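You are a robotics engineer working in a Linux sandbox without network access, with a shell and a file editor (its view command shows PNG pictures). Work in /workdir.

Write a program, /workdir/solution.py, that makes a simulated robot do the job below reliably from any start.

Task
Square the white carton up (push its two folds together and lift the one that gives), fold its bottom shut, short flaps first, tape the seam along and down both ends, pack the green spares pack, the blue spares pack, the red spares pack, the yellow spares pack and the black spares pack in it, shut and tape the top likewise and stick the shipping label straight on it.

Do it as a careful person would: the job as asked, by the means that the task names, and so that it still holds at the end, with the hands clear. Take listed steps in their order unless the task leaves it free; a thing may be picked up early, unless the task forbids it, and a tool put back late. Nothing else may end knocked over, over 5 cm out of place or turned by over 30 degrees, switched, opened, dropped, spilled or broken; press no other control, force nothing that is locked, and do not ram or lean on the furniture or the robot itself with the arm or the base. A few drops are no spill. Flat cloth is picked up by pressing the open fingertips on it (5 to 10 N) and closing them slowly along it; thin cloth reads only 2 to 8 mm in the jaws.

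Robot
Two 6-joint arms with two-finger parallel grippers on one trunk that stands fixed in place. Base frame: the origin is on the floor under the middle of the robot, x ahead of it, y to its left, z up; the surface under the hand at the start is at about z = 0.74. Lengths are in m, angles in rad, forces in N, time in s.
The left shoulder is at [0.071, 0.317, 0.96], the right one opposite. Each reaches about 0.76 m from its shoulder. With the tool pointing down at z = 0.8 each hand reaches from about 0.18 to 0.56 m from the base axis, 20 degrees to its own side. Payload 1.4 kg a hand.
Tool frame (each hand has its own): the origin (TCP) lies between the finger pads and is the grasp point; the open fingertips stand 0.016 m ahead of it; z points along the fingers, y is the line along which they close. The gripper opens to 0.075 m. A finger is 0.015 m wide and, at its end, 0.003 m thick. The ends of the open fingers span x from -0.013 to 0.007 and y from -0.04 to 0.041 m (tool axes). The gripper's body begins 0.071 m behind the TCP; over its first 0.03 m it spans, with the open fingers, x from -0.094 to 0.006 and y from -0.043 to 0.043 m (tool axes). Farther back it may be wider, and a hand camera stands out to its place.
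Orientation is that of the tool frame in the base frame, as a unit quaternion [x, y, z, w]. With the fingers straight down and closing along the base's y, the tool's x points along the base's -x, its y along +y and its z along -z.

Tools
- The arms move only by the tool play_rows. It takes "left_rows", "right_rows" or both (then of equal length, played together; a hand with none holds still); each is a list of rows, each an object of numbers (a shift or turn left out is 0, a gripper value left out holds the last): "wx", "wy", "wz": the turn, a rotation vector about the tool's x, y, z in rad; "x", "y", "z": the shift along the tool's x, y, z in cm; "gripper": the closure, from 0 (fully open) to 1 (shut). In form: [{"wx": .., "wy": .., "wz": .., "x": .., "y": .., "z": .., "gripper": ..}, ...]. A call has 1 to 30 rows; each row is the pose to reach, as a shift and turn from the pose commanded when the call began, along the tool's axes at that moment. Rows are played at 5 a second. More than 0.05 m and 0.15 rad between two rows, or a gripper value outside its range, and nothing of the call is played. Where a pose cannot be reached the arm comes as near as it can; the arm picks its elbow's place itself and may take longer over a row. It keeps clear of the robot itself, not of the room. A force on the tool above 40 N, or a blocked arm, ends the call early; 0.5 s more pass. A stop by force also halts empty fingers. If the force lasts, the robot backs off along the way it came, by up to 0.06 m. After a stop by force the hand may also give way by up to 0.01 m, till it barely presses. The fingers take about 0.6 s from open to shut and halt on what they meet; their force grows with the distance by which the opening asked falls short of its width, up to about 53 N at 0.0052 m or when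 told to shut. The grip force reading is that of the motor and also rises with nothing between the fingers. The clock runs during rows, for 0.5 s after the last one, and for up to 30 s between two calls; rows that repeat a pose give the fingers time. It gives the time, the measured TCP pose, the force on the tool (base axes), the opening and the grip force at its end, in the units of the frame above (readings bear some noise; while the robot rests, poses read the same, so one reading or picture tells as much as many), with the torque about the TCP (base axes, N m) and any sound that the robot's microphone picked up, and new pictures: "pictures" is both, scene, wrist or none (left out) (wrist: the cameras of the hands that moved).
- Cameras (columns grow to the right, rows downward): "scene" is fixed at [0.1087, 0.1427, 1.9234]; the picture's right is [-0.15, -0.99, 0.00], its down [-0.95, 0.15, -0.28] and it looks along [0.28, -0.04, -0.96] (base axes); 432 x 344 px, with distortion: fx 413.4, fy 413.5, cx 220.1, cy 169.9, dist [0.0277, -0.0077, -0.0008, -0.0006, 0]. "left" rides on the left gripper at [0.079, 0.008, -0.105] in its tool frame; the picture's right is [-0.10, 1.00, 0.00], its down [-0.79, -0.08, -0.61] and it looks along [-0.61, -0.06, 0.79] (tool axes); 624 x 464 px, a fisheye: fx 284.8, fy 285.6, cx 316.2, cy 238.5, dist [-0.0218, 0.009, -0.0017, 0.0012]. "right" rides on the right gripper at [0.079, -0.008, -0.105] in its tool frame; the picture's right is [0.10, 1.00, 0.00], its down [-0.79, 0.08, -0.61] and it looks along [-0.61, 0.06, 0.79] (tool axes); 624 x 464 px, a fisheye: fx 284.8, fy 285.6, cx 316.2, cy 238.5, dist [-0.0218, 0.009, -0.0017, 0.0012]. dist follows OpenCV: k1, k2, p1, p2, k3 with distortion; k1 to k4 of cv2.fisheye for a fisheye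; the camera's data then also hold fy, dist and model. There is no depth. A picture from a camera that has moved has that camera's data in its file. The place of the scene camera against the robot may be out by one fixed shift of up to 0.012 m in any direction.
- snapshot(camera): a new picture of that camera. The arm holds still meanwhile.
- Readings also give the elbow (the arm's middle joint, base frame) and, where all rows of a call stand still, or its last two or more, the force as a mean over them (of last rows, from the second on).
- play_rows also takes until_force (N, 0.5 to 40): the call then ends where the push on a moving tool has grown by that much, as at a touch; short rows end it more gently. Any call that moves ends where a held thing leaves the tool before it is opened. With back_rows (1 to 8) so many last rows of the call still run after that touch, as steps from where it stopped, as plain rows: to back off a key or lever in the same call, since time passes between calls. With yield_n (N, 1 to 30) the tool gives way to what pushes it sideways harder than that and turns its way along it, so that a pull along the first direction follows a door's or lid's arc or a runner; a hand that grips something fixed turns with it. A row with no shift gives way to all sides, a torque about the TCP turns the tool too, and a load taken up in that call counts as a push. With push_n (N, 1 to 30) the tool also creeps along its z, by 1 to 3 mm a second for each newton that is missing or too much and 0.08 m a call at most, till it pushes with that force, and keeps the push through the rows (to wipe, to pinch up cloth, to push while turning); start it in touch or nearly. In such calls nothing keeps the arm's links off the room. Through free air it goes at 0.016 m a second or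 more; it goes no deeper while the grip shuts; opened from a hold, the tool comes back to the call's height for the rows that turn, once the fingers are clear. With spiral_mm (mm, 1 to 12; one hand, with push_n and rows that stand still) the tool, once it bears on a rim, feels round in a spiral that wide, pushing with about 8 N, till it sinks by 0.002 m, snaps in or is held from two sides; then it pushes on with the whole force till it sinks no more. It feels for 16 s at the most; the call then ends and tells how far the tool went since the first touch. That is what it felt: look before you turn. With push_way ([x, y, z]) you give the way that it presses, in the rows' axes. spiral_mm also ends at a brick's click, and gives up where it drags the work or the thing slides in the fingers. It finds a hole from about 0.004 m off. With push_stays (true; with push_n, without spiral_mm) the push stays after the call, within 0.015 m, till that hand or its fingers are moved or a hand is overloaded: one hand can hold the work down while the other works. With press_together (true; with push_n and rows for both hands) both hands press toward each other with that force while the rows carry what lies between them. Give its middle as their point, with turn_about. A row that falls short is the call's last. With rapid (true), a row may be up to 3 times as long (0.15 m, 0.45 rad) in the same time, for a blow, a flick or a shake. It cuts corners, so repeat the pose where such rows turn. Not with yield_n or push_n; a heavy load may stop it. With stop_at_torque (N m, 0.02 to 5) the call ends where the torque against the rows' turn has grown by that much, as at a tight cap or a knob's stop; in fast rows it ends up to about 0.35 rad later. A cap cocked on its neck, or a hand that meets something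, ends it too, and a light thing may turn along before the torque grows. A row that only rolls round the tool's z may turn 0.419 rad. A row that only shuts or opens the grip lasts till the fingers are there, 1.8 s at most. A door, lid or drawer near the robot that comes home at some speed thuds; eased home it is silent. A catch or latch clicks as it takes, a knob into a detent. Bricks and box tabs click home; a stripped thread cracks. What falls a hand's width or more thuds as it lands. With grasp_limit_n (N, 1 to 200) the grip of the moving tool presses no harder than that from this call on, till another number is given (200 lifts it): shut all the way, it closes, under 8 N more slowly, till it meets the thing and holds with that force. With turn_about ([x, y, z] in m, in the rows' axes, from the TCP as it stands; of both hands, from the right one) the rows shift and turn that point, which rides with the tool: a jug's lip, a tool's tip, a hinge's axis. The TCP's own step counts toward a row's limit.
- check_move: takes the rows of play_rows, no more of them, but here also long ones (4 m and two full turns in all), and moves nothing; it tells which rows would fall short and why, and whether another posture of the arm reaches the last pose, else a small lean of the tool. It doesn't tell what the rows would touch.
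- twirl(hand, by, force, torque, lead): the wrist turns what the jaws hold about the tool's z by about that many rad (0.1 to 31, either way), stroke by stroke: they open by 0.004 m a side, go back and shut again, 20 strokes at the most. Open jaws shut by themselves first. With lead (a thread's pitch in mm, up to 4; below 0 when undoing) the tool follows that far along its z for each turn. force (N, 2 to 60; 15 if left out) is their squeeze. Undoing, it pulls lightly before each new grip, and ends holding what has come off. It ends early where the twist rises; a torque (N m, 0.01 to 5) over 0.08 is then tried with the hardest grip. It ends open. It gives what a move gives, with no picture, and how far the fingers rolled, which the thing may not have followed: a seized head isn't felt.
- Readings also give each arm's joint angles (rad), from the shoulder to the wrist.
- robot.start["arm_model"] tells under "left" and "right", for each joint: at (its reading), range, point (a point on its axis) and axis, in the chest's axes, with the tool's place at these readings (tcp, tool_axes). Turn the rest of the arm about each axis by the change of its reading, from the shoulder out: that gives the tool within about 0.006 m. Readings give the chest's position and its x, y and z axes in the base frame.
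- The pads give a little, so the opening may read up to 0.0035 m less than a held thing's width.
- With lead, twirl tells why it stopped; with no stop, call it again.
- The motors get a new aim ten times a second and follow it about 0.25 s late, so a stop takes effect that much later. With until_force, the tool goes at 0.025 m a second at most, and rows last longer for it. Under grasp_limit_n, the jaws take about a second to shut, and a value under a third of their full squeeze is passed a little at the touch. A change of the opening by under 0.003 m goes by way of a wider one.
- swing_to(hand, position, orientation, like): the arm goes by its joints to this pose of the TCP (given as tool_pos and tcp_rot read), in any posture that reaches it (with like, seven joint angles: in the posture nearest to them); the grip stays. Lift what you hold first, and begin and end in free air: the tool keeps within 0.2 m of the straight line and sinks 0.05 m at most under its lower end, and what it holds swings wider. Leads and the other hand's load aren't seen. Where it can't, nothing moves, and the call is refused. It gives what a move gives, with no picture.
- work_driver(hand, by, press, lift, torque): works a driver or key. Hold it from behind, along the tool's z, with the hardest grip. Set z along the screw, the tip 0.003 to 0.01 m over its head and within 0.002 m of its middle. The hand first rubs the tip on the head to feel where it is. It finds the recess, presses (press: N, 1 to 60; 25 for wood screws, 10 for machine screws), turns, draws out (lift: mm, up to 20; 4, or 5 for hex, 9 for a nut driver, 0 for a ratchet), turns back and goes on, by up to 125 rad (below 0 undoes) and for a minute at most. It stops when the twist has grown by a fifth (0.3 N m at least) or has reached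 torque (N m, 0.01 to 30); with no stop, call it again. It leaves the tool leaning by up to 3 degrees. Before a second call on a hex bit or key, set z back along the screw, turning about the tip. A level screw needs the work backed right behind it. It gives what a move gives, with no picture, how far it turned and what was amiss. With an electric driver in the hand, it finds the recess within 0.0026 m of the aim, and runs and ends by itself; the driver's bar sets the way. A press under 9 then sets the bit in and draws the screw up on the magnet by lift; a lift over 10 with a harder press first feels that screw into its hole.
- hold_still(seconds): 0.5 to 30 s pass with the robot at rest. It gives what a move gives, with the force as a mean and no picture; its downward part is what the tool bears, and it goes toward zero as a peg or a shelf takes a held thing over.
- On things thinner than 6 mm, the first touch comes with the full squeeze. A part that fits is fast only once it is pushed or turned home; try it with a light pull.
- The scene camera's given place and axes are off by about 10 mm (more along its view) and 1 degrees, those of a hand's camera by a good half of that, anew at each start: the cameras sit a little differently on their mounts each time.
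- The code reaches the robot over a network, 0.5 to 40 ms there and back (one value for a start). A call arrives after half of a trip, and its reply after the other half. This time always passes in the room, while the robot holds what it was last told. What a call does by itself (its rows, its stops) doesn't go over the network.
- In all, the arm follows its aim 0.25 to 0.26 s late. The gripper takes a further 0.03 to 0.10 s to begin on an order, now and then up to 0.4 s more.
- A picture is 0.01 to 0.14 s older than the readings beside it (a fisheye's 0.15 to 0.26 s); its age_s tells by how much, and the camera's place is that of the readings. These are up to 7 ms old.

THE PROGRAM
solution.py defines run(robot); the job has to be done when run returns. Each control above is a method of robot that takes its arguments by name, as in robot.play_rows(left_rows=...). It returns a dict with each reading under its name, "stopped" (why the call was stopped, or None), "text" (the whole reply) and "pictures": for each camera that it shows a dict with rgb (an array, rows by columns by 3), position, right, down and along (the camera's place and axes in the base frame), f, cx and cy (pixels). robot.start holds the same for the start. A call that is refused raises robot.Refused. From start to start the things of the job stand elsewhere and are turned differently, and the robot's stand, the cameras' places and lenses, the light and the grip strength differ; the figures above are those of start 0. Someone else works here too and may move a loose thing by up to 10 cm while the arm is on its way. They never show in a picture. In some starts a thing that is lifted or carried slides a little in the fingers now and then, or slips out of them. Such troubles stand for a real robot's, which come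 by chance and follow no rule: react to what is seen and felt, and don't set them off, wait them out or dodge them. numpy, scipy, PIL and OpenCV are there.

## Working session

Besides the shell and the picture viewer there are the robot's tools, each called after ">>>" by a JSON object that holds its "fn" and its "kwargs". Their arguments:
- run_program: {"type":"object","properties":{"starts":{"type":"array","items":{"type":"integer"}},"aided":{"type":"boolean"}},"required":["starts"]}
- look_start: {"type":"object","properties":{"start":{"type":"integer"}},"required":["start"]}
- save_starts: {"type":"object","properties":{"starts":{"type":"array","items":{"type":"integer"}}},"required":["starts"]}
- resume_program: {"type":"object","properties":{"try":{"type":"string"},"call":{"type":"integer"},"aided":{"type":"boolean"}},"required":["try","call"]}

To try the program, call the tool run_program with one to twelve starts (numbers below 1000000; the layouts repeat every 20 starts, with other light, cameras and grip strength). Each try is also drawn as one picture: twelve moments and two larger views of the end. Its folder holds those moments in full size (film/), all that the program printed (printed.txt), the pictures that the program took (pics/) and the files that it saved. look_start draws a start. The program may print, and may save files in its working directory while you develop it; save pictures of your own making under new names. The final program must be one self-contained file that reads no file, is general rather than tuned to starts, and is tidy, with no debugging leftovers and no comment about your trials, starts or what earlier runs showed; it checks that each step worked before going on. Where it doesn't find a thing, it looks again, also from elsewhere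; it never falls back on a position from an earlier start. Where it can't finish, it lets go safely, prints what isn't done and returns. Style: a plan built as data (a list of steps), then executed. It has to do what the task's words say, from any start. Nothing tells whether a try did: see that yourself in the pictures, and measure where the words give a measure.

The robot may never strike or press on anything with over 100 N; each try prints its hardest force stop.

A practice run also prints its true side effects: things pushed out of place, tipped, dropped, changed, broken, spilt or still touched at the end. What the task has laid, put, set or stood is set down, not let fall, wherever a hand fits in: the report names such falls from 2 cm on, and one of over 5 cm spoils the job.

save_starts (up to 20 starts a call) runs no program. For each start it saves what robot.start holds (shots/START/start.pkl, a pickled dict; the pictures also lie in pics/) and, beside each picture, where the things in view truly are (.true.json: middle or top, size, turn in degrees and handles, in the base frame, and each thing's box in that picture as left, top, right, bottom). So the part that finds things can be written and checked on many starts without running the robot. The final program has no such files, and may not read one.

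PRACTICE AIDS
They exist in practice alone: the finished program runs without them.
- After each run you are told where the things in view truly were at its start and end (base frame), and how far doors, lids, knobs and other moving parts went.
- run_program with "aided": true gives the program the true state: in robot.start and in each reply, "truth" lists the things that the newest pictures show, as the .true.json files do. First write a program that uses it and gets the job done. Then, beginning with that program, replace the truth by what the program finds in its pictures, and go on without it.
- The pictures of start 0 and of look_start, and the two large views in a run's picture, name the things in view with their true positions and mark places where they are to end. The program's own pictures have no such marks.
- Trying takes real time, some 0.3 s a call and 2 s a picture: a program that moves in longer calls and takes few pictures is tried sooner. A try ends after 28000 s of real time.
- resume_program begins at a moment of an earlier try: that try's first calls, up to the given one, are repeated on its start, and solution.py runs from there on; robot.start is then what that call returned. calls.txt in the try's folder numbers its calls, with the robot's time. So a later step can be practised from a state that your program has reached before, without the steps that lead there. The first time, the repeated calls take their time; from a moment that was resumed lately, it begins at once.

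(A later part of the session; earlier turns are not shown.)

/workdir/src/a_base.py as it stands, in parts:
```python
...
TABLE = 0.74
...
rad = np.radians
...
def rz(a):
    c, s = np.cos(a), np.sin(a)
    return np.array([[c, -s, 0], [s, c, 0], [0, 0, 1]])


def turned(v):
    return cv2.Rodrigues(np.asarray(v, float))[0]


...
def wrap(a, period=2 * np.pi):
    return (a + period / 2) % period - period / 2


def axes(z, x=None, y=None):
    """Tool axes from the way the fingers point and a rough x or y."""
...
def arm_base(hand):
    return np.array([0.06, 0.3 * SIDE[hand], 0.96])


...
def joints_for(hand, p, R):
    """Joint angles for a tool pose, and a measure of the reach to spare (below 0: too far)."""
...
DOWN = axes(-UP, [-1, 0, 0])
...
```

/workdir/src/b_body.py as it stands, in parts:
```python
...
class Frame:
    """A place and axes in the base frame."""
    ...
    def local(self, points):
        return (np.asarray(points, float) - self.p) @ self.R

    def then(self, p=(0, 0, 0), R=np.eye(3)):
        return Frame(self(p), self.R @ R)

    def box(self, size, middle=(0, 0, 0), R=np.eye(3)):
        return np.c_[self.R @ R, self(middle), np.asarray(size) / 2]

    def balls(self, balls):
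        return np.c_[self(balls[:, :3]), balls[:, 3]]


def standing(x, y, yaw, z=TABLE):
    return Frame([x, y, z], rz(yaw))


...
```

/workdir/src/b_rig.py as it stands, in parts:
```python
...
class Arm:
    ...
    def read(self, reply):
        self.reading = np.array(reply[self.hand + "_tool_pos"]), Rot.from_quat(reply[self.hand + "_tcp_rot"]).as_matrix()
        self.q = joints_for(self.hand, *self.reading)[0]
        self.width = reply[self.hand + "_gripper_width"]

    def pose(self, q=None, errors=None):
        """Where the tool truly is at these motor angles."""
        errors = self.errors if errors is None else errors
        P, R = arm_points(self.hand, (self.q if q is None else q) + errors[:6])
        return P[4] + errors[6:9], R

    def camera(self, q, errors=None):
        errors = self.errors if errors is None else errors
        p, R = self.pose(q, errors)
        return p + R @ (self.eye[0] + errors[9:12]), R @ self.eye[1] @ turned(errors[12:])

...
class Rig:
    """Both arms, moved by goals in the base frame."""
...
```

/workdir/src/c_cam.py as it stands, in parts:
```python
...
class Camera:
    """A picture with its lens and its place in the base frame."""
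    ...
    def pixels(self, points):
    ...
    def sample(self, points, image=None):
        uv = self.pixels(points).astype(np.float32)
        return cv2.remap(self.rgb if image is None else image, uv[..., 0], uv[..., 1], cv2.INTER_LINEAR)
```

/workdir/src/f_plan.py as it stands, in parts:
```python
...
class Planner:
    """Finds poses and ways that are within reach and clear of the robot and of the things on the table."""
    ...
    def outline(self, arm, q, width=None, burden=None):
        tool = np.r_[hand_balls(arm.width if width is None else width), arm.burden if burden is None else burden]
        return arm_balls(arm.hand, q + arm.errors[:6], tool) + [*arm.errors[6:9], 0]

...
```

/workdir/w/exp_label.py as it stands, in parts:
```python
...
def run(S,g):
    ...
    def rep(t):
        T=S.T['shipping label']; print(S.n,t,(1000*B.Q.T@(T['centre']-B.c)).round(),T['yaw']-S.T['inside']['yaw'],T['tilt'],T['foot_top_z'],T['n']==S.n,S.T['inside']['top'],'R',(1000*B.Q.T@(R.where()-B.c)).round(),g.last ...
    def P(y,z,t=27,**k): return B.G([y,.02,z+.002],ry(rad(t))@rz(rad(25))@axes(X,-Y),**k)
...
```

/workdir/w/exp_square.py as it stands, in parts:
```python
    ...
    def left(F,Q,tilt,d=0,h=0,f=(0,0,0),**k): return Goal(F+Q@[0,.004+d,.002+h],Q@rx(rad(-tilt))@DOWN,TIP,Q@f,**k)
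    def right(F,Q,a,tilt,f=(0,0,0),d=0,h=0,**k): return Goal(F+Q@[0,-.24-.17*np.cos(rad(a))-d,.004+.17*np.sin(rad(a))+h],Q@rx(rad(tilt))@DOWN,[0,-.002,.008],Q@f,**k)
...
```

View /workdir/w/a.png

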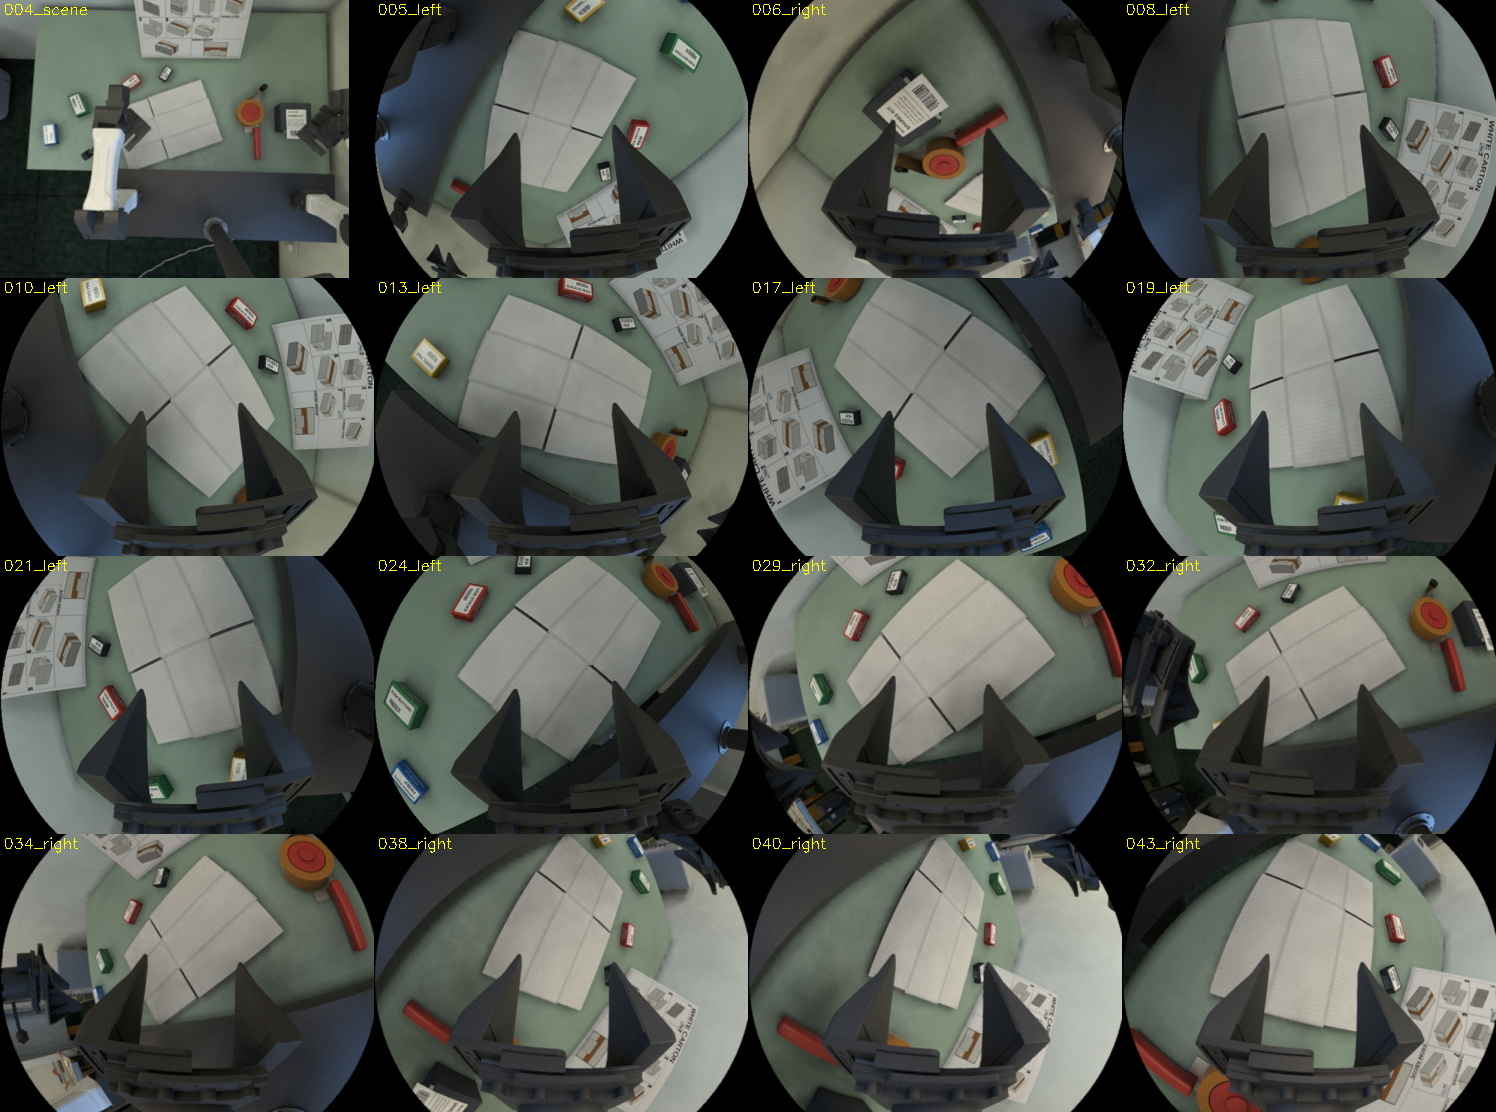

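```bash
cd /workdir; cat > src/e_world.py <<'E'
from b_body import *

HALF_WIDTH, HALF_LENGTH, HALF_DEPTH, FLAP, SKIN = 0.087, 0.122, 0.0505, 0.085, 0.002
HALF_TUBE = HALF_DEPTH + FLAP
LEFT_FOLD, RIGHT_FOLD = 0.1178, -0.286
PACKS = {"green": (0.09, 0.052, 0.04), "blue": (0.085, 0.05, 0.032), "red": (0.075, 0.045, 0.026),
         "yellow": (0.062, 0.04, 0.03), "black": (0.06, 0.036, 0.024)}


def block(size, middle=(0, 0, 0)):
    """The eight corners of a box."""
    return (np.indices((2, 2, 2)).reshape(3, -1).T - 0.5) * size + middle


def resting(size, x=0.0, y=0.0):
    return block(size, (x, y, size[2] / 2))


class Thing:
    """Something on the table: convex parts given by their corners, where it stands, and how it and its ground look."""

    def __init__(self, parts, frame, looks=("other", "table")):
        self.parts, self.frame, self.looks = parts, frame, looks

    def boxes(self):
        return [self.frame.box(np.ptp(part, axis=0), (part.max(0) + part.min(0)) / 2) for part in self.parts]


FLAT = np.array([[x, y, z] for x in (-HALF_TUBE, HALF_TUBE) for y, z in
                 [(LEFT_FOLD, 0), (LEFT_FOLD, 0.0078), (-0.05, 0.0137), (RIGHT_FOLD, 0.0137), (RIGHT_FOLD, 0.006), (-0.12, 0)]])
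UNSEEN = Thing([resting((1.0, 2.0, 0.08), 0.6), resting((0.5, 2.0, 0.32), 0.79), block((2.0, 0.2, 2.0), (0.5, -0.59, 0))], standing(0, 0, 0))
E
cat > src/d_see.py <<'E'
from c_cam import *
from e_world import *
from scipy.optimize import least_squares

CELL = 0.003
GREENNESS, WARMTH = np.float32([-0.6, 1, -0.4]), np.float32([1, 0, -1])
CARD_TINT = np.float32([0.37, 0.25, 0.33])


def near(value, width):
    return np.clip(2 - 2 * np.abs(value) / width, 0, 1)


def grid(xs, ys, z=0.0):
    return np.stack(np.broadcast_arrays(np.asarray(xs)[:, None], ys, z), -1)


def log_colours(rgb, blur):
    return np.log(cv2.GaussianBlur(rgb.astype(np.float32), (0, 0), blur) + 2)


def table_colour(camera):
    """The colour that the bare table has in this camera: the commonest pale green at table height."""
    seen = camera.sample(grid(np.arange(0.2, 0.7, 0.005), np.arange(-0.45, 0.6, 0.005), TABLE), log_colours(camera.rgb, 1.5)).reshape(-1, 3)
    seen = seen[(seen[:, 1] > np.log(60)) & (np.abs(seen @ WARMTH + 0.07) < 0.25)]
    counts, bins = np.histogram(seen @ GREENNESS, np.arange(0.08, 0.22, 0.005))
    like = np.abs(seen @ GREENNESS - bins[np.argmax(np.convolve(counts, np.ones(5), "same"))]) < 0.02
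    return np.median(seen[like], 0)


class View(Camera):
    """A picture with maps of what looks like bare table, white card and so on, and of what is not hidden."""

    def __init__(self, name, picture, table, q=None):
        super().__init__(picture)
        self.name, self.q, self.given = name, q, (self.p, self.R)
        self.log = log_colours(self.rgb, 0.7)
        self.tint = cv2.GaussianBlur(self.log, (0, 0), 0.8) - table
        green, warm, light = self.tint @ GREENNESS, self.tint @ WARMTH, self.tint[..., 1]
        self.maps = {"table": near(green - 0.015, 0.09) * near(warm, 0.2) * near(light + 0.15, 0.8),
                     "card": near(green + 0.115, 0.085) * near(warm - 0.03, 0.25) * np.clip((light + 0.5) / 0.2, 0, 1)}
        self.maps["other"] = 1 - self.maps["table"]
        self.clear = cv2.erode((self.log.max(2) > np.log(9)).astype(np.float32), np.ones((3, 3)))

    def hide(self, corners):
        """Mark what a convex body covers as hidden."""
        points = np.linspace(corners[:, None], corners, 9).reshape(-1, 3)
        sight = (points - self.p) @ self.R
        points = points[sight[:, 2] > (0.1 if self.fisheye else 0.6) * np.linalg.norm(sight, axis=1)]
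        if len(points) > 2:
            cv2.fillConvexPoly(self.clear, cv2.convexHull(self.pixels(points).astype(np.int32)), 0)

    def hide_balls(self, balls):
        far = np.linalg.norm(balls[:, :3] - self.p, axis=1)
        for ball, distance in zip(balls, far):
            if (ball[:3] - self.p) @ self.R[:, 2] > (0.1 if self.fisheye else 0.6) * distance and distance > 1.5 * ball[3]:
                cv2.circle(self.clear, self.pixels(ball[:3]).astype(int), int(self.f[0] * (ball[3] + 0.012) / distance), 0, -1)

    def silhouette(self, corners):
        """The pairs of corners that bound a convex body in this picture."""
        d = corners - self.p
        d /= np.linalg.norm(d, axis=1)[:, None]
        d = d @ axes(d.sum(0), self.R[:, 0] + self.R[:, 1] * 0.01)
        ring = cv2.convexHull((1000 * d[:, :2] / np.maximum(d[:, 2:], 0.02)).astype(np.float32), returnPoints=False)[:, 0]
        return np.c_[ring, np.roll(ring, -1)]

    def profile(self, image, uv, normal, offsets):
        at = (uv[:, None] + normal[:, None] * np.asarray(offsets)[..., None]).astype(np.float32)
        return cv2.remap(image, at[..., 0], at[..., 1], cv2.INTER_LINEAR)

    def edges(self, thing, reach):
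        """Where the picture shows a thing's outline: the edges' ends (its axes) and the rays to them (camera axes)."""
        ends = np.concatenate([part[self.silhouette(thing.frame(part))] for part in thing.parts])
        counts = np.round(np.linalg.norm(ends[:, 1] - ends[:, 0], axis=1) / 0.008).astype(int)
        share = np.concatenate([(np.arange(n) + 1) / (n + 1) for n in counts])[:, None]
        ends = np.repeat(ends, counts, axis=0)
        a, b = thing.frame(ends[:, 0]), thing.frame(ends[:, 1])
        uv = self.pixels(a + share * (b - a))
        along = self.pixels(a + (share + 1e-3) * (b - a)) - uv
        normal = along[:, ::-1] * [1, -1] / np.linalg.norm(along, axis=1)[:, None]
        steps = np.arange(-reach, reach + 1.0)
        inside, outside = (self.maps[look] for look in thing.looks)
        score = np.minimum(sum(self.profile(inside, uv, normal, steps - k) for k in (2.5, 3.5, 5)),
                           sum(self.profile(outside, uv, normal, steps + k) for k in (2.5, 3.5, 5))) / 3
        slope = np.linalg.norm(self.profile(self.log, uv, normal, steps + 0.7) - self.profile(self.log, uv, normal, steps - 0.7), axis=2)
        worth = (score > 0.45) * score * np.sqrt(slope) * (1 - 0.3 * (steps / reach) ** 2) * (self.profile(self.clear, uv, normal, steps) > 0.9)
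        best = np.argmax(worth[:, 1:-1], 1) + 1
        row = np.arange(len(uv))
        low, top, high = (slope[row, best + k] for k in (-1, 0, 1))
        found = (worth[row, best] > 0) & (top > 0.03)
        shift = steps[best] + np.clip(0.5 * (high - low) / np.maximum(2 * top - low - high, 1e-6), -1, 1)
        return ends[found], (self.rays(uv + normal * shift[:, None]) @ self.R)[found]


def soft(r):
    """Residuals in units of their noise, with the outliers flattened."""
    return np.sign(r) * np.sqrt(2 * np.log1p(0.5 * r * r))


def sheet_of(half_x, half_y, x=0.0, y=0.0, rim=None):
    """Points that fill a rectangle, or a band this wide along the inside of its rim."""
    points = grid(np.arange(-half_x, half_x + 1e-4, 0.002), np.arange(-half_y, half_y + 1e-4, 0.002)).reshape(-1, 3)
    points -= points.mean(0)
    if rim:
        points = points[(np.abs(points[:, :2]) > [half_x - rim, half_y - rim]).any(1)]
    return points + [x, y, 0]


def search(views, pattern, low, high, yaws):
    """The place in an area where the views best show a pattern of (look, height, points), and how well (0 to 1)."""
    pad = int(max(np.linalg.norm(points, axis=1).max() for *_, points in pattern) / CELL) + 2
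    xs, ys = (a + CELL * np.arange(-pad, (b - a) / CELL + pad) for a, b in zip(low, high))
    layers = []
    for look, height, points in pattern:
        cells = grid(xs, ys, TABLE + height)
        seen = weight = 0
        for view in views:
            sight = cells - view.p
            worth = view.sample(cells, view.clear) * np.minimum(0.001 * view.f[0] * -sight[..., 2] / np.sum(sight ** 2, -1), 1) ** 2
            seen, weight = seen + worth * view.sample(cells, view.maps[look]), weight + worth
        layers.append(((seen + 0.003) / (weight + 0.01)).astype(np.float32))
    best = -1, None
    for yaw in yaws:
        match = 1
        for layer, (*_, points) in zip(layers, pattern):
            kernel = np.zeros((2 * pad + 1,) * 2, np.float32)
            np.add.at(kernel, tuple(np.round(points @ rz(yaw).T / CELL + pad).astype(int).T[:2]), 1 / len(points))
            match = match * np.maximum(cv2.matchTemplate(layer, kernel, cv2.TM_CCORR), 0) ** (1 / len(pattern))
        i, j = np.unravel_index(np.argmax(match), match.shape)
        if match[i, j] > best[0]:
            best = match[i, j], standing(xs[i + pad], ys[j + pad], yaw)
    return best


def fit(views, things, reaches, extra=np.zeros(0), place_cameras=lambda extra: []):
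    """Shift and turn things on the table, and with them any unknowns of the cameras, till their outlines match the views.

    Gives those unknowns and, for each thing, how many points of its outline match.
    """
    start = np.array([[*thing.frame.p[:2], thing.frame.yaw] for thing in things])
    values = np.r_[start.ravel(), extra]
    for reach in reaches:
        found = [(i, k, *view.edges(thing, reach if view.fisheye else max(3, reach // 2))) for i, view in enumerate(views) for k, thing in enumerate(things)]
        of_view, of_thing = (np.concatenate([np.full(len(item[3]), item[n]) for item in found]) for n in (0, 1))
        ends, rays = (np.concatenate([item[n] for item in found]) for n in (2, 3))

        def misses(values):
            x, y, yaw = values[:start.size].reshape(-1, 3)[of_thing].T[..., None]
            c, s = np.cos(yaw), np.sin(yaw)
            sight = np.stack([x + c * ends[..., 0] - s * ends[..., 1], y + s * ends[..., 0] + c * ends[..., 1], TABLE + ends[..., 2]], -1)
            sight -= np.array([view.p for view in views])[of_view, None]
            normal = np.cross(sight[:, 0], sight[:, 1])
            return 290 * np.einsum("ni,nij,nj->n", normal, np.array([view.R for view in views])[of_view], rays) / np.linalg.norm(normal, axis=1)

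        def residuals(values, weights):
            doubts = place_cameras(values[start.size:])
            return np.r_[weights * misses(values), doubts, ((values[:start.size].reshape(-1, 3) - start) / [0.02, 0.02, 0.2]).ravel()]

        noise = reach / 6
        for _ in range(4):
            weights = 1 / np.hypot(noise, misses(values))
            r = residuals(values, weights)
            J = np.array([residuals(values + step, weights) - r for step in 1e-6 * np.eye(len(values))]).T / 1e-6
            values = values - np.linalg.solve(J.T @ J, J.T @ r)
            place_cameras(values[start.size:])
        for thing, place in zip(things, values[:start.size].reshape(-1, 3)):
            thing.frame = standing(*place)
    return values[start.size:], np.bincount(of_thing, np.abs(misses(values)) < 1.5, len(things))
E
cat > /tmp/t.py <<'E'
import sys,pickle,time; sys.path[:0]=['/workdir/src','/workdir/w']
from d_see import *
from f_plan import *
np.set_printoptions(precision=1,suppress=True,linewidth=200)
SG=np.r_[.006,.006,.008,.08,.025,.03,[.02]*3,[.008]*3,[.01]*3]
class R0:
    def __init__(s,st): s.start=st
def load(st):
    start,D,T0,T=pickle.load(open(f'/workdir/runs/054_start{st}/cal.pkl','rb'))
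    g=Rig(R0(start)); P=Planner(g,{}); col={}; V=[]
    for c,pic,qs in D[3:6]: col[c]=table_colour(Camera(pic))
    for c,pic,qs in D:
        v=View(c,pic,col[c],qs[c][0] if c in qs else None)
        for a in g.arms: v.hide_balls(P.outline(a,qs[a.hand][0],qs[a.hand][1])[:(7 if a.hand==c else 99)])
        V.append(v)
    return g,V,T
FLATP=[('card',0.01,sheet_of(.133,.2,rim=.04)),('nocard',0.0,sheet_of(.16,.227,rim=.022))]
if __name__=='__main__':
 for st in (20,21,22,23,25,26,27,28,29):
    t=time.time(); g,V,T=load(st)
    for v in V: v.maps['nocard']=1-v.maps['card']
    F=standing(*((np.array(T['front bottom flap']['pivot'])+T['front top flap']['pivot'])/2)[:2],rad(T['inside']['yaw']+90))
    sc,f=search([V[0],V[3]],FLATP,(.2,-.25),(.62,.35),rad(np.arange(-42,43,3))); f=f.then([0,.084,0]); t1=time.time()-t
    print(st,'%.2f'%sc,1000*(f.p-F.p)[:2],'%.1f'%np.degrees(f.yaw-F.yaw),end=' ')
    C=Thing([FLAT],f,('card','table'))
    qref={a:joints_for(a.hand,arm_base(a.hand)+[.3,0,-.15],DOWN)[0] for a in g.arms}
    def place(x):
        g.left.errors,g.right.errors=x[:15],x[15:30]
        for v in V:
            v.p,v.R=(v.given[0]+x[30:33],v.given[1]@turned(x[33:])) if v.q is None else getattr(g,v.name).camera(v.q)
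        return np.r_[x/np.r_[SG,SG,[.012]*3,[.015]*3],*[(a.pose(qref[a])[0]-arm_base(a.hand)-[.3,0,-.15])/.003 for a in g.arms]]
    x,n=fit(V,[C],(40,28,18,10,6,4),np.zeros(36),place)
    print('->',1000*(C.frame.p-F.p)[:2],'%.1f'%np.degrees(C.frame.yaw-F.yaw),n,'t %.1f %.1f'%(t1,time.time()-t)); print('   ',x[:15]*1000,x[15:30]*1000,place(x)[-6:]*3)
    pickle.dump((x,C.frame),open(f'/tmp/x{st}.pkl','wb'))
E
python3 /tmp/t.py
```

```text
20 0.86 [  0.5 -10.6] 1.0 -> [-5.5 -1.1] 0.4 [2058.] t 0.8 2.3
    [ -4.7   2.9   0.5   4.1  -2.1  22.4   1.    0.4  -0.8  11.2   3.7  -4.8 -10.5  -4.3  -0.8] [  2.2 -10.3  17.4  86.3 -10.1 -30.6  25.4  -1.1  -8.8   3.1   3.2  -4.4 -10.8   7.8   0.7] [-0.6  0.3 -1.5 -0.2 -0.2 -3.9]
21 0.75 [57.  8.] 0.0 -> [-5.6  0.6] 0.9 [1639.] t 1.0 2.4
    [ -2.2   5.   12.7  37.3   8.5 -24.7  15.9   4.1  -0.8 -11.8   0.6   7.2   2.2   9.2   3.9] [  3.9   7.8   4.1  10.1  20.  -26.    4.9   2.6   2.1  -4.5   6.5   8.6  -3.4   1.9  -4.2] [ 1.4  1.  -2.2 -0.2 -0.7 -0.2]
22 0.80 [ 16.4 -19.6] 1.0 -> [-0.7 -1.4] 0.1 [2191.] t 0.7 2.2
    [ -4.6  20.    6.4 -44.9 -25.  -50.6  -4.2  -1.1   8.3  -3.5   0.1  11.4   1.    4.1  -4.4] [  7.3 -17.3  17.7 -21.2  25.6 -33.1  -1.9   4.5  -9.8   1.9  -5.1   2.4 -20.4   7.3   3. ] [ 1.1 -0.6 -0.2 -1.   0.9 -8.7]
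23 0.91 [  4.5 -15.5] 0.0 -> [0.6 0.9] 0.0 [2483.] t 0.7 2.3
    [ -3.3   2.   10.    7.6 -13.3 -12.7   8.3  -0.8  -1.1  -1.9   2.   -4.4  -1.1  -1.   -3.2] [  8.2   8.8  25.6 -44.5  31.5 -30.6  -1.4   3.5   5.6   2.9  -3.4  -4.5 -10.   14.1   7.1] [ 2.3 -0.1 -2.9 -2.  -0.6 -2.8]
25 0.90 [ 13.  -13.3] 0.0 -> [-1.7 -1.9] 0.7 [1911.] t 0.7 2.3
    [ -3.   15.1  14.7  -2.5 -19.7 -30.8   7.3  -1.2   4.8  -3.1   7.9  -2.4  -3.3  -0.7  -7. ] [  1.6  -1.1  21.   10.7   9.6 -41.4  11.9   2.   -1.7   0.6  -4.  -16.3  13.1   8.    0.8] [-0.1 -0.2 -1.8  1.4 -1.  -4.2]
26 0.88 [ 12.  -17.1] -1.0 -> [0.3 2.3] 0.1 [2342.] t 0.6 2.3
    [ -4.3   6.3  -4.5  50.5 -10.  -15.8  13.9   2.8  -3.7   3.5  -3.8  -4.   -0.6  -2.3  -1.5] [  7.2   6.6  24.   38.    0.5 -45.6  16.8  -2.    4.4   3.1   4.7   7.8 -17.2   4.   -5.6] [ 2.6  2.6 -2.2 -2.5 -2.1  0.9]
27 0.63 [ 9.2 55. ] 4.0 -> [0.2 0.1] -0.0 [2266.] t 0.7 2.3
    [ -3.    4.1   1.8  49.4 -23.   96.   14.2  -5.5  -6.6   2.1   3.5  -3.6  -5.   -4.9   9.9] [ -1.9   8.9  12.7 -55.9 -15.5  27.5  -6.3  -4.4   3.9   8.9  -0.6   6.6  -7.7  -1.5   1.9] [ 1.3  1.7 -5.4  0.9 -1.3 -2.9]
28 0.91 [-18.  -2.] 0.0 -> [-0.3 -1.4] 0.4 [2066.] t 0.7 2.3
    [ -4.2  -7.5  32.3  31.6 -30.4  17.   15.6  -5.1   5.    1.    5.5   3.    1.    5.9   5.4] [ -8.8  -8.2  21.2  35.8 -34.6   7.7  18.3  -1.4 -12.1   7.    3.1  -7.5 -10.9 -11.3  -7.4] [ -3.3  -0.5   3.8   2.8   2.2 -11.2]
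29 0.88 [-0.5 -4.5] 3.0 -> [-6.3 -0. ] 0.8 [1679.] t 0.6 2.1
    [ -3.3  13.7  -0.2  -3.2 -13.4 -46.1   0.8   0.7  -6.3   0.1   0.3  -3.8 -14.8  -2.8  -8.8] [  4.5  -1.3  11.8 -21.6   7.1  -4.8  -0.3   0.4  -6.   -7.6  -1.8   2.5 -11.1  -0.6  -0.3] [ -0.4  -0.1 -10.3   0.5   0.4  -8.4]
```

```bash
cd /workdir; cp /tmp/t.py w/sv.py; cat > /tmp/t2.py <<'E'
import sys; sys.path[:0]=['/workdir/src','/workdir/w']
from sv import *
def setup(st):
    g,V,T=load(st); x,f=pickle.load(open(f'/tmp/x{st}.pkl','rb')); g.left.errors,g.right.errors=x[:15],x[15:30]
    for v in V: v.p,v.R=(v.given[0]+x[30:33],v.given[1]@turned(x[33:])) if v.q is None else getattr(g,v.name).camera(v.q)
    return g,V,T,f
def ortho(V,h,x0,x1,y0,y1,c):
    cells=grid(np.arange(x1,x0,-c),np.arange(y1,y0,-c),TABLE+h); s=w=0
    for v in V:
        d=cells-v.p; k=v.sample(cells,v.clear)*np.minimum(.001*v.f[0]*-d[...,2]/(d**2).sum(-1),1)**2; s=s+k[...,None]*v.sample(cells); w=w+k
    return (s/(w[...,None]+1e-6)).astype(np.uint8)[...,::-1]
if __name__=='__main__':
    ims=[]
    for st in(22,27):
        g,V,T,f=setup(st); ims.append(ortho(V,0.02,.1,1.0,-.65,.75,.002))
    a=np.hstack(ims); ims=[]
    for st in(22,26,28,29):
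        g,V,T,f=setup(st); h=T['red tape gun']['handles'][0]; ims.append(ortho([V[5]],0.045,h[0]-.08,h[0]+.27,h[1]-.12,h[1]+.125,.0007)[:500,:350])
    cv2.imwrite('/workdir/w/a.png',np.vstack([a[:,:1400],np.hstack(ims)]))
E
cp /tmp/t2.py w/sv2.py; python3 /tmp/t2.py
```

```text
(no output)
```

View /workdir/w/a.png

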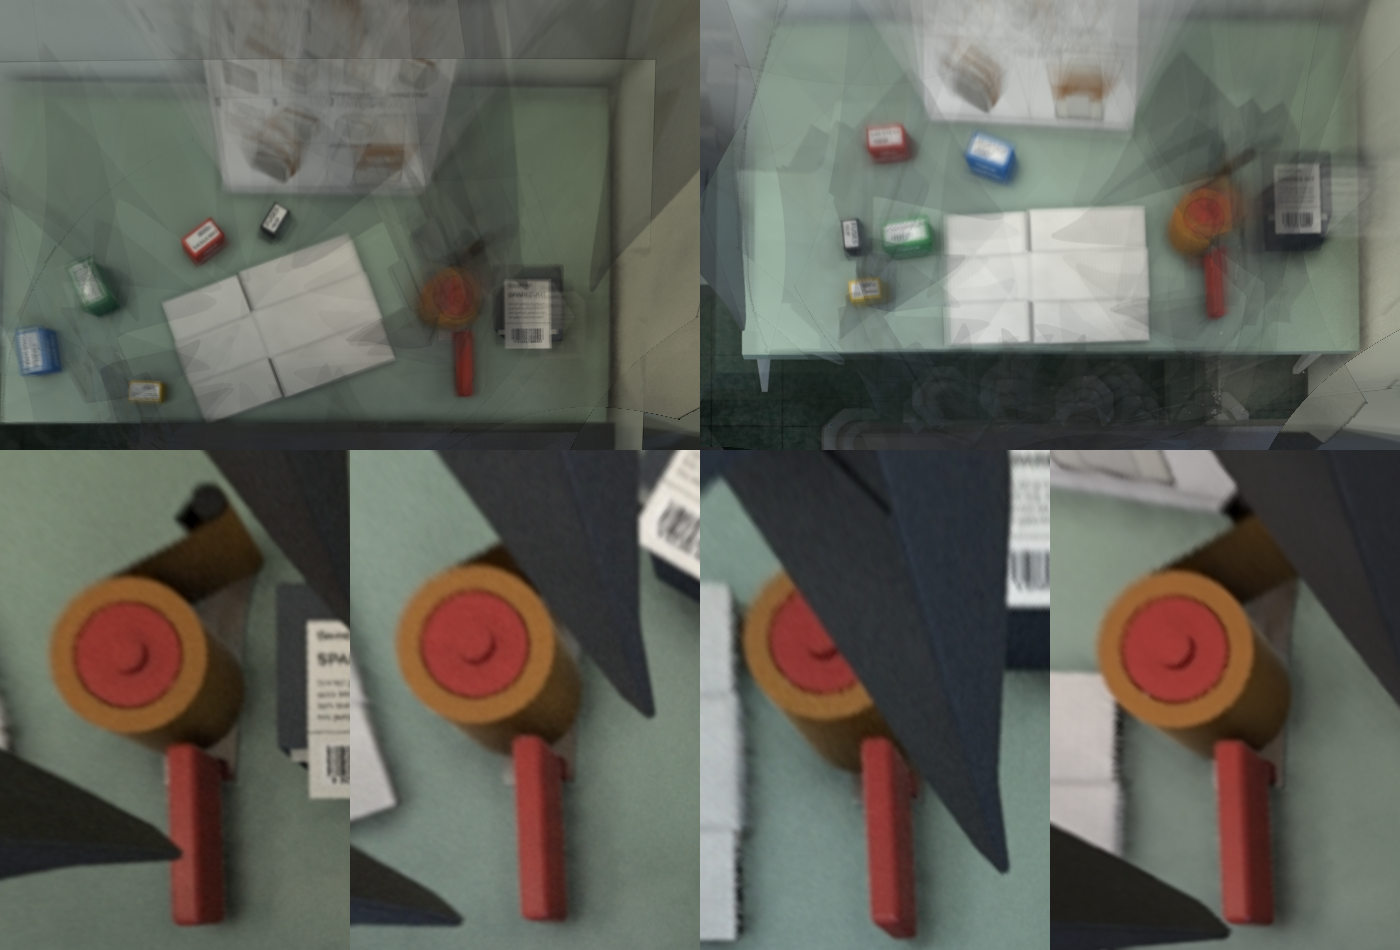

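```bash
cd /workdir; python3 - <<'E'
p='/workdir/src/d_see.py'; s=open(p).read()
s=s.replace('''        self.maps["other"] = 1 - self.maps["table"]
''','''        hue, depth, value = cv2.split(cv2.cvtColor(np.exp(self.log - table - CARD_TINT), cv2.COLOR_RGB2HSV))
        for look, (middle, width) in HUES.items():
            self.maps[look] = near(wrap(hue - middle, 360), width) * np.clip((depth - 0.27) / 0.15, 0, 1) * np.clip(value / 0.08 - 1.2, 0, 1)
        self.maps["black"] = np.clip((0.5 - value) / 0.15, 0, 1) * np.clip((0.5 - depth) / 0.15, 0, 1) * (1 - self.maps["table"])
        self.maps["pale"] = np.clip((value - 0.5) / 0.2, 0, 1) * np.clip((0.4 - depth) / 0.15, 0, 1) * (1 - self.maps["table"])
        for look in ("table", "card"):
            self.maps["not " + look] = 1 - self.maps[look]
''').replace('''CARD_TINT = np.float32([0.37, 0.25, 0.33])
''','''CARD_TINT = np.float32([0.37, 0.25, 0.33])
HUES = {"red": (0, 24), "tape": (32, 16), "yellow": (49, 16), "green": (135, 40), "blue": (212, 30)}
''')
open(p,'w').write(s)
p='/workdir/src/e_world.py'; s=open(p).read()
s=s.replace('"other"','"not table"')
open(p,'w').write(s)
p='/workdir/w/sv.py'; s=open(p).read()
s=s.replace("        V.append(v)\n","""        for box in TRUNK: v.hide(Frame(box[:,3],box[:,:3])(block(2*box[:,4]+.02)))
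        if c in qs:
            a=getattr(g,c); B=P.outline(a,*qs[c])
            for part in (B[12:22],B[22:32],B[32:38]): v.hide((part[:,None,:3]+(part[:,None,3:]+.006)*np.r_[np.eye(3),-np.eye(3)]).reshape(-1,3))
        V.append(v)
""")
open(p,'w').write(s)
E
cat > /tmp/t3.py <<'E'
import sys; sys.path[:0]=['/workdir/src','/workdir/w']
from sv2 import *
ims=[]
for st,ks in((22,(3,4,11)),(27,(0,9,14)),(29,(3,5,12))):
    g,V,T,f=setup(st)
    for k in ks:
        v=V[k]; im=v.rgb[...,::-1].astype(float)*.35
        for n,c in dict(red=(0,0,255),tape=(0,110,255),yellow=(0,255,255),green=(0,255,0),blue=(255,0,0),black=(160,0,160),card=(200,200,200),table=(60,90,60)).items(): im+=v.maps[n][...,None]*np.array(c)*.7
        im*=(.45+.55*v.clear[...,None]); ims.append(cv2.resize(np.clip(im,0,255).astype(np.uint8),(468,348),interpolation=cv2.INTER_AREA))
cv2.imwrite('/workdir/w/a.png',np.vstack([np.hstack(ims[i:i+3]) for i in(0,3,6)]))
E
python3 /tmp/t3.py
```

```text
(no output)
```

View /workdir/w/a.png

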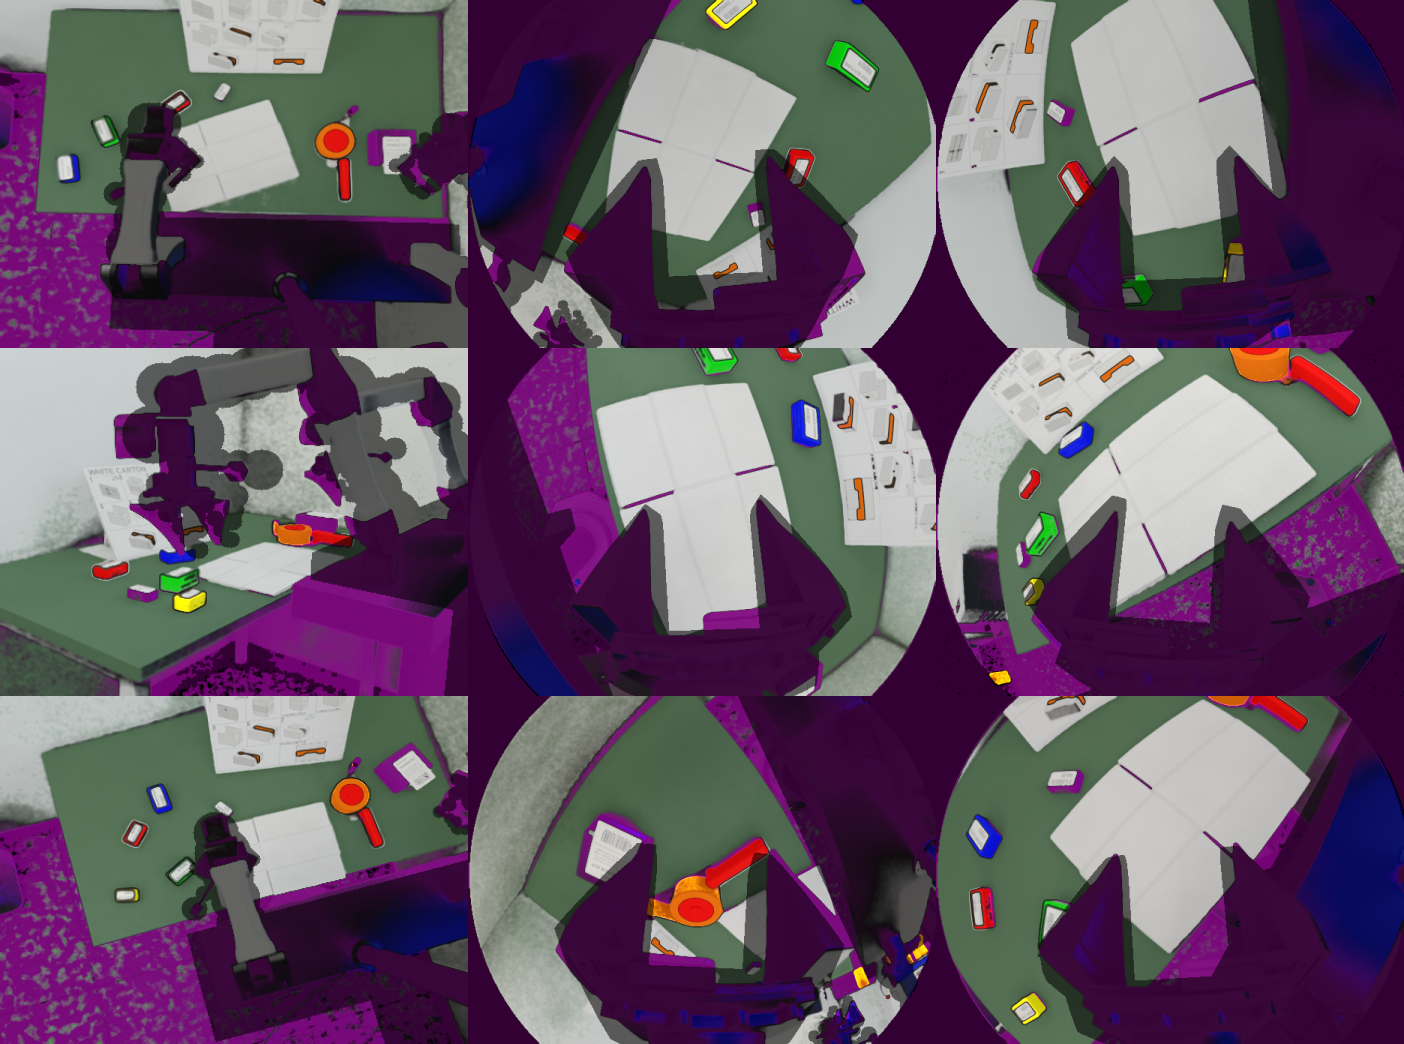

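```bash
cd /workdir; cat > /tmp/t4.py <<'E'
import sys; sys.path[:0]=['/workdir/src','/workdir/w']
from sv2 import *
def disc(r,x,y,z0,z1): return np.array([[x+r*np.cos(a),y+r*np.sin(a),z] for a in np.arange(24)*np.pi/12 for z in(z0,z1)])
def ring(r0,r1,x,y):
    p=sheet_of(r1,r1); n=np.linalg.norm(p,axis=1); return p[(n>=r0)&(n<=r1)]+[x,y,0]
def gun(d): return [disc(d[0],d[1],d[2],.029-d[3],.029+d[3]),block([2*d[4],d[5],d[6]],[0,0,.029])]
def sheet(d): return [np.array([[d[1]*k,y,d[2]+.29*k] for y in(-d[0],d[0]) for k in(0,1)])]
def dims(V,th,make,d,free):
    d=np.array(d,float); x=np.r_[th.frame.p[:2],th.frame.yaw,d[free]]
    for reach in(12,8,4,3):
        th.parts=make(d); allp=np.vstack(th.parts); F=[]
        for v in V:
            e,r=v.edges(th,reach); F.append((v,np.linalg.norm(e[:,:,None]-allp,axis=3).argmin(2),r))
        def res(x):
            d[free]=x[3:]; C=standing(*x[:3])(np.vstack(make(d))); o=[]
            for v,i,r in F:
                n=np.cross(C[i[:,0]]-v.p,C[i[:,1]]-v.p); o.append(290*(n*(r@v.R.T)).sum(1)/np.linalg.norm(n,axis=1))
            return soft(np.concatenate(o)/(reach/6))
        x=least_squares(res,x,x_scale=.01).x; n=len(res(x)); th.frame=standing(*x[:3])
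    return d*1000,n
for st in (20,21,22,23,25,26,27,28,29):
    g,V,T,f=setup(st); V=[v for v in V if v.fisheye]; t=time.time()
    sc,F=search(V,[('red',.045,sheet_of(.055,.008)),('tape',.054,ring(.039,.05,.131,.027)),('red',.055,ring(0,.033,.131,.027))],(.15,-.6),(.65,.1),rad(np.arange(0,360,5)))
    th=Thing(None,F); print(st,'gun %.2f'%sc,*dims(V,th,gun,[.053,.131,.027,.025,.063,.024,.032],[0,1,2,3,5,6]),1000*(th.frame.p-T['red tape gun']['handles'][0])[:2],'%.1f'%np.degrees(th.frame.yaw),end=' | ')
    sc,F=search(V,[('card',0,sheet_of(.008,.2,.012)),('table',0,sheet_of(.008,.2,-.012)),('table',0,sheet_of(.01,.02,0,.24)),('table',0,sheet_of(.01,.02,0,-.24))],(.52,-.3),(.9,.4),rad(np.arange(-24,25,3)))
    th=Thing(None,F,('card','table')); print('sheet %.2f'%sc,*dims(V,th,sheet,[.21,.08,0],[0,1,2]),th.frame.p[:2]*1000,'%.1f'%np.degrees(th.frame.yaw),end=' | ')
    sc,F=search(V,[('table',0,sheet_of(.35,.6,rim=.02)),('not table',0,sheet_of(.37,.62,rim=.02))],(.4,-.1),(.75,.25),[0])
    print('table %.2f'%sc,(F.p[:2]-[.35,.6])*1000,'%.1f s'%(time.time()-t))
    o=''
    sc,F=search(V,[('pale',.075,sheet_of(.057,.038,rim=.006)),('black',.075,np.r_[sheet_of(.04,.006,.02,.048),sheet_of(.04,.006,.02,-.048)]),('black',.075,sheet_of(.008,.05,.07))],(.25,-.65),(.8,0),rad(np.arange(-60,61,4)))
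    th=Thing([block([.114,.076,0],[0,0,.0753])],F,('card','not card')); n=fit(V,[th],(8,4))[1]; L=T['shipping label']
    print('    label %.2f'%sc,n,1000*(th.frame.p-L['centre'])[:2],'%.1f'%(np.degrees(th.frame.yaw)-L['yaw']-90),end=' ')
    for c,(l,w,h) in PACKS.items():
        sc,F=search(V,[(c,h,sheet_of(l/2,w/2,rim=.005)),('pale',h,sheet_of(l/2-.008,w/2-.008)),('table',h/2,sheet_of(l/2+.025,w/2+.025,rim=.012))],(.15,-.1),(.85,.75),rad(np.arange(0,180,10)))
        th=Thing([resting((l,w,h))],F); n=fit(V,[th],(8,4))[1]
        print(c,'%.2f'%sc,n,1000*(th.frame.p-T[c]['centre'])[:2],'%.0f'%wrap(np.degrees(th.frame.yaw)-T[c]['yaw'],180),end=' ')
    print('%.1f s'%(time.time()-t))
E
python3 /tmp/t4.py
```

```text
20 gun 0.92 [ 50.5 121.3  20.1  27.3  63.   15.6  41.3] 761 [5.4 7.5] 4.2 | sheet 0.89 [208.7 174.1   3.2] 758 [718.4  43.8] 2.0 | table 0.67 [ 248. -529.] 5.2 s
    label 0.63 [249.] [-7.3  8. ] 1.1 green 0.60 [289.] [-6.1  0.5] -0 blue 0.82 [251.] [-6.2 -1. ] 0 red 0.80 [323.] [-5.4  0.3] 1 yellow 0.78 [269.] [-7.7  0.1] 2 black 0.66 [208.] [-8.6 -2. ] -2 9.2 s
21 gun 0.90 [ 50.6 122.7  18.1  26.5  63.   15.9  40.8] 933 [ 3.8 11.6] 4.0 | sheet 0.97 [207.1 182.3   1.9] 679 [597.    2.5] -4.5 | table 0.59 [ 152. -634.] 4.7 s
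    label 0.68 [261.] [-9.2 10.7] -1.7 green 0.68 [188.] [-6.8 -6.5] 0 blue 0.79 [217.] [ 1.6 -0.6] 2 red 0.70 [244.] [-0.9 -2.9] -0 yellow 0.75 [231.] [-3.5 -2.9] 3 black 0.62 [208.] [-4.7 -1.2] 2 8.9 s
22 gun 0.93 [ 52.8 123.3  22.1  27.4  63.   15.8  42. ] 603 [2.4 6.1] 2.0 | sheet 0.96 [205.1 182.5   5. ] 752 [632.8 100.7] -0.7 | table 0.67 [ 152. -427.] 4.7 s
    label 0.79 [149.] [-6.2  0.5] -0.7 green 0.69 [288.] [3.8 0.2] 1 blue 0.71 [167.] [3.8 3.3] -4 red 0.81 [467.] [-0.3 -2.2] -1 yellow 0.78 [170.] [3.8 1.5] 2 black 0.67 [196.] [-2.9 -3.4] -2 9.0 s
23 gun 0.84 [ 52.1 124.8  25.7  25.9  63.   16.4  32.5] 659 [3.1 4. ] 2.4 | sheet 0.97 [209.  166.9   4.4] 928 [600.4  66.3] -1.9 | table 0.65 [ 152. -529.] 5.3 s
    label 0.75 [181.] [-2.2  0.7] 0.2 green 0.72 [347.] [ 3.  -0.1] 0 blue 0.80 [328.] [3.6 1.3] -1 red 0.74 [285.] [2.3 0. ] 0 yellow 0.80 [183.] [3.5 1.6] -1 black 0.63 [273.] [-0.6  0.4] -2 9.6 s
25 gun 0.80 [ 50.9 126.5   7.5  25.6  63.   13.9  41.7] 633 [4.9 6.1] 9.5 | sheet 0.87 [232.4 168.1   6.2] 683 [673.2  61.1] 2.5 | table 0.67 [ 200. -529.] 5.7 s
    label 0.78 [163.] [ 3.2 -1.4] 0.5 green 0.63 [334.] [-2.5 -0.5] 0 blue 0.82 [380.] [-0.8  0.3] 2 red 0.78 [261.] [-2.1  1.5] 1 yellow 0.79 [317.] [-2.3  0.7] -2 black 0.64 [224.] [-1.2  0.8] 4 9.8 s
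26 gun 0.91 [ 52.2 123.6  20.7  25.1  63.   18.6  38.5] 761 [8.1 9.1] 3.9 | sheet 0.97 [210.8 163.    2.6] 859 [685.8 101.9] -0.1 | table 0.68 [ 200. -523.] 4.8 s
    label 0.58 [74.] [-8.7 27.7] 90.7 green 0.68 [304.] [-3.   4.5] 0 blue 0.84 [201.] [-2.   3.9] -0 red 0.79 [309.] [-3.6  4.5] 2 yellow 0.80 [320.] [-1.4  4.7] 2 black 0.66 [242.] [-2.7  4.9] 1 9.0 s
27 gun 0.91 [ 52.9 123.5  17.3  25.6  63.   24.1  27.4] 702 [5.7 7.7] 3.5 | sheet 0.93 [211.5 194.9   5.5] 927 [769.   93.2] -3.2 | table 0.68 [ 299. -529.] 5.4 s
    label 0.76 [191.] [-2.6  0.7] 0.4 green 0.67 [316.] [0.5 1.4] -1 blue 0.73 [383.] [-0.2  1.2] -2 red 0.67 [303.] [-0.9  1.1] 0 yellow 0.82 [189.] [0.9 1.8] -1 black 0.67 [148.] [ 0.7 -1.2] -1 9.4 s
28 gun 0.92 [ 51.7 125.5  19.9  29.2  63.   19.1  29.7] 737 [6.3 2.6] 4.3 | sheet 0.93 [208.7 149.4   3.9] 875 [787.2  96.2] 0.0 | table 0.67 [ 299. -478.] 4.9 s
    label 0.72 [186.] [2.6 0.8] 0.3 green 0.59 [250.] [-2.7 -1.1] -1 blue 0.83 [271.] [-0.4 -0.3] 1 red 0.73 [225.] [-0.3 -1.5] 1 yellow 0.81 [126.] [-1.8 -1.9] 0 black 0.66 [213.] [-3.  -0.4] -1 9.1 s
29 gun 0.83 [ 50.7 122.3  16.7  26.4  63.   22.4  34.9] 713 [ 3.6 10.3] 4.9 | sheet 0.91 [208.4 177.1   3.7] 784 [619.4  35.6] -9.5 | table 0.63 [ 197. -430.] 4.9 s
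    label 0.73 [188.] [-4.8 13.8] 0.2 green 0.65 [375.] [-5.3  0.5] 1 blue 0.71 [335.] [-7.6 -0.4] 1 red 0.71 [332.] [-7.6 -0.2] 1 yellow 0.74 [241.] [-5.7  1. ] 2 black 0.65 [184.] [-6.7  3.4] 3 9.0 s
```

```bash
cd /workdir; cat > /tmp/t5.py <<'E'
import sys; sys.path[:0]=['/workdir/src','/workdir/w']
from sv2 import *
out=[];ims=[]
for st in (20,21,22,23,25,26,27,28,29):
    g,V,T,f=setup(st)
    for a in g.arms:
        W=[v for v in V if v.name==a.hand]; v=W[0]
        b=np.percentile([w.tint[...,1] for w in W],70,axis=0); tool=Frame(*a.pose(v.q)); P=[]
        for s in(-1,1):
            u,w=v.pixels(tool([0.003,s*.039,.016])).astype(int); win=cv2.resize(b[w-30:w+30,u-30:u+30],None,fx=4,fy=4,interpolation=cv2.INTER_CUBIC); r,c=np.nonzero(win<-.45); k=r<r.min()+6
            P.append([u-30+c[k].mean()/4-.375,w-30+r.min()/4-.375]); im=np.clip(np.exp(win)*170,0,255).astype(np.uint8); cv2.circle(im,(int(c[k].mean()),r.min()),2,255,-1); ims.append(cv2.resize(im,(120,120)))
        d=v.rays(P)@tool.R; c=tool.local(v.p); t=.078/(d[1,1]/d[1,2]-d[0,1]/d[0,2]); m=c+t*(d/d[:,2:]).mean(0)
        q=joints_for(a.hand,arm_base(a.hand)+[.3,0,-.15],DOWN)[0]; e=a.pose(q)[0]-arm_base(a.hand)-[.3,0,-.15]
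        out.append(np.r_[m,e,a.errors[9:12]]*1000)
out=np.array(out); print(out); print(out.mean(0),out.std(0)); print(np.corrcoef(out[:,2],out[:,5])[0,1],(out[:,2]-out[:,5]).std())
cv2.imwrite('/workdir/w/a.png',np.vstack([np.hstack(ims[i:i+12]) for i in(0,12,24)]))
E
python3 /tmp/t5.py
```

```text
[[  6.8   0.6  14.   -0.6   0.3  -1.5  11.2   3.7  -4.8]
 [  8.3  -0.5  11.2  -0.2  -0.2  -3.9   3.1   3.2  -4.4]
 [  2.8  -0.   16.2   1.4   1.   -2.2 -11.8   0.6   7.2]
 [  4.7   0.2  17.9  -0.2  -0.7  -0.2  -4.5   6.5   8.6]
 [  6.8   0.9  15.    1.1  -0.6  -0.2  -3.5   0.1  11.4]
 [  9.   -1.4  10.7  -1.    0.9  -8.7   1.9  -5.1   2.4]
 [  5.8   0.8  10.3   2.3  -0.1  -2.9  -1.9   2.   -4.4]
 [  7.6  -0.8  13.2  -2.   -0.6  -2.8   2.9  -3.4  -4.5]
 [  7.7   2.5  10.9  -0.1  -0.2  -1.8  -3.1   7.9  -2.4]
 [  6.8   0.    9.4   1.4  -1.   -4.2   0.6  -4.  -16.3]
 [  8.9  -1.4  11.    2.6   2.6  -2.2   3.5  -3.8  -4. ]
 [  5.5  -1.3  18.5  -2.5  -2.1   0.9   3.1   4.7   7.8]
 [  7.4   1.1  10.6   1.3   1.7  -5.4   2.1   3.5  -3.6]
 [  8.7  -0.4  14.6   0.9  -1.3  -2.9   8.9  -0.6   6.6]
 [  4.8   1.   15.4  -3.3  -0.5   3.8   1.    5.5   3. ]
 [ 13.5   1.    4.7   2.8   2.2 -11.2   7.    3.1  -7.5]
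 [  9.1   0.5   6.2  -0.4  -0.1 -10.3   0.1   0.3  -3.8]
 [  7.4   2.4  11.2   0.5   0.4  -8.4  -7.6  -1.8   2.5]]
[ 7.3  0.3 12.3  0.2  0.1 -3.6  0.7  1.2 -0.3] [2.2 1.1 3.6 1.7 1.2 3.9 5.5 3.7 6.8]
0.8157217636749721 2.270198941735758
```

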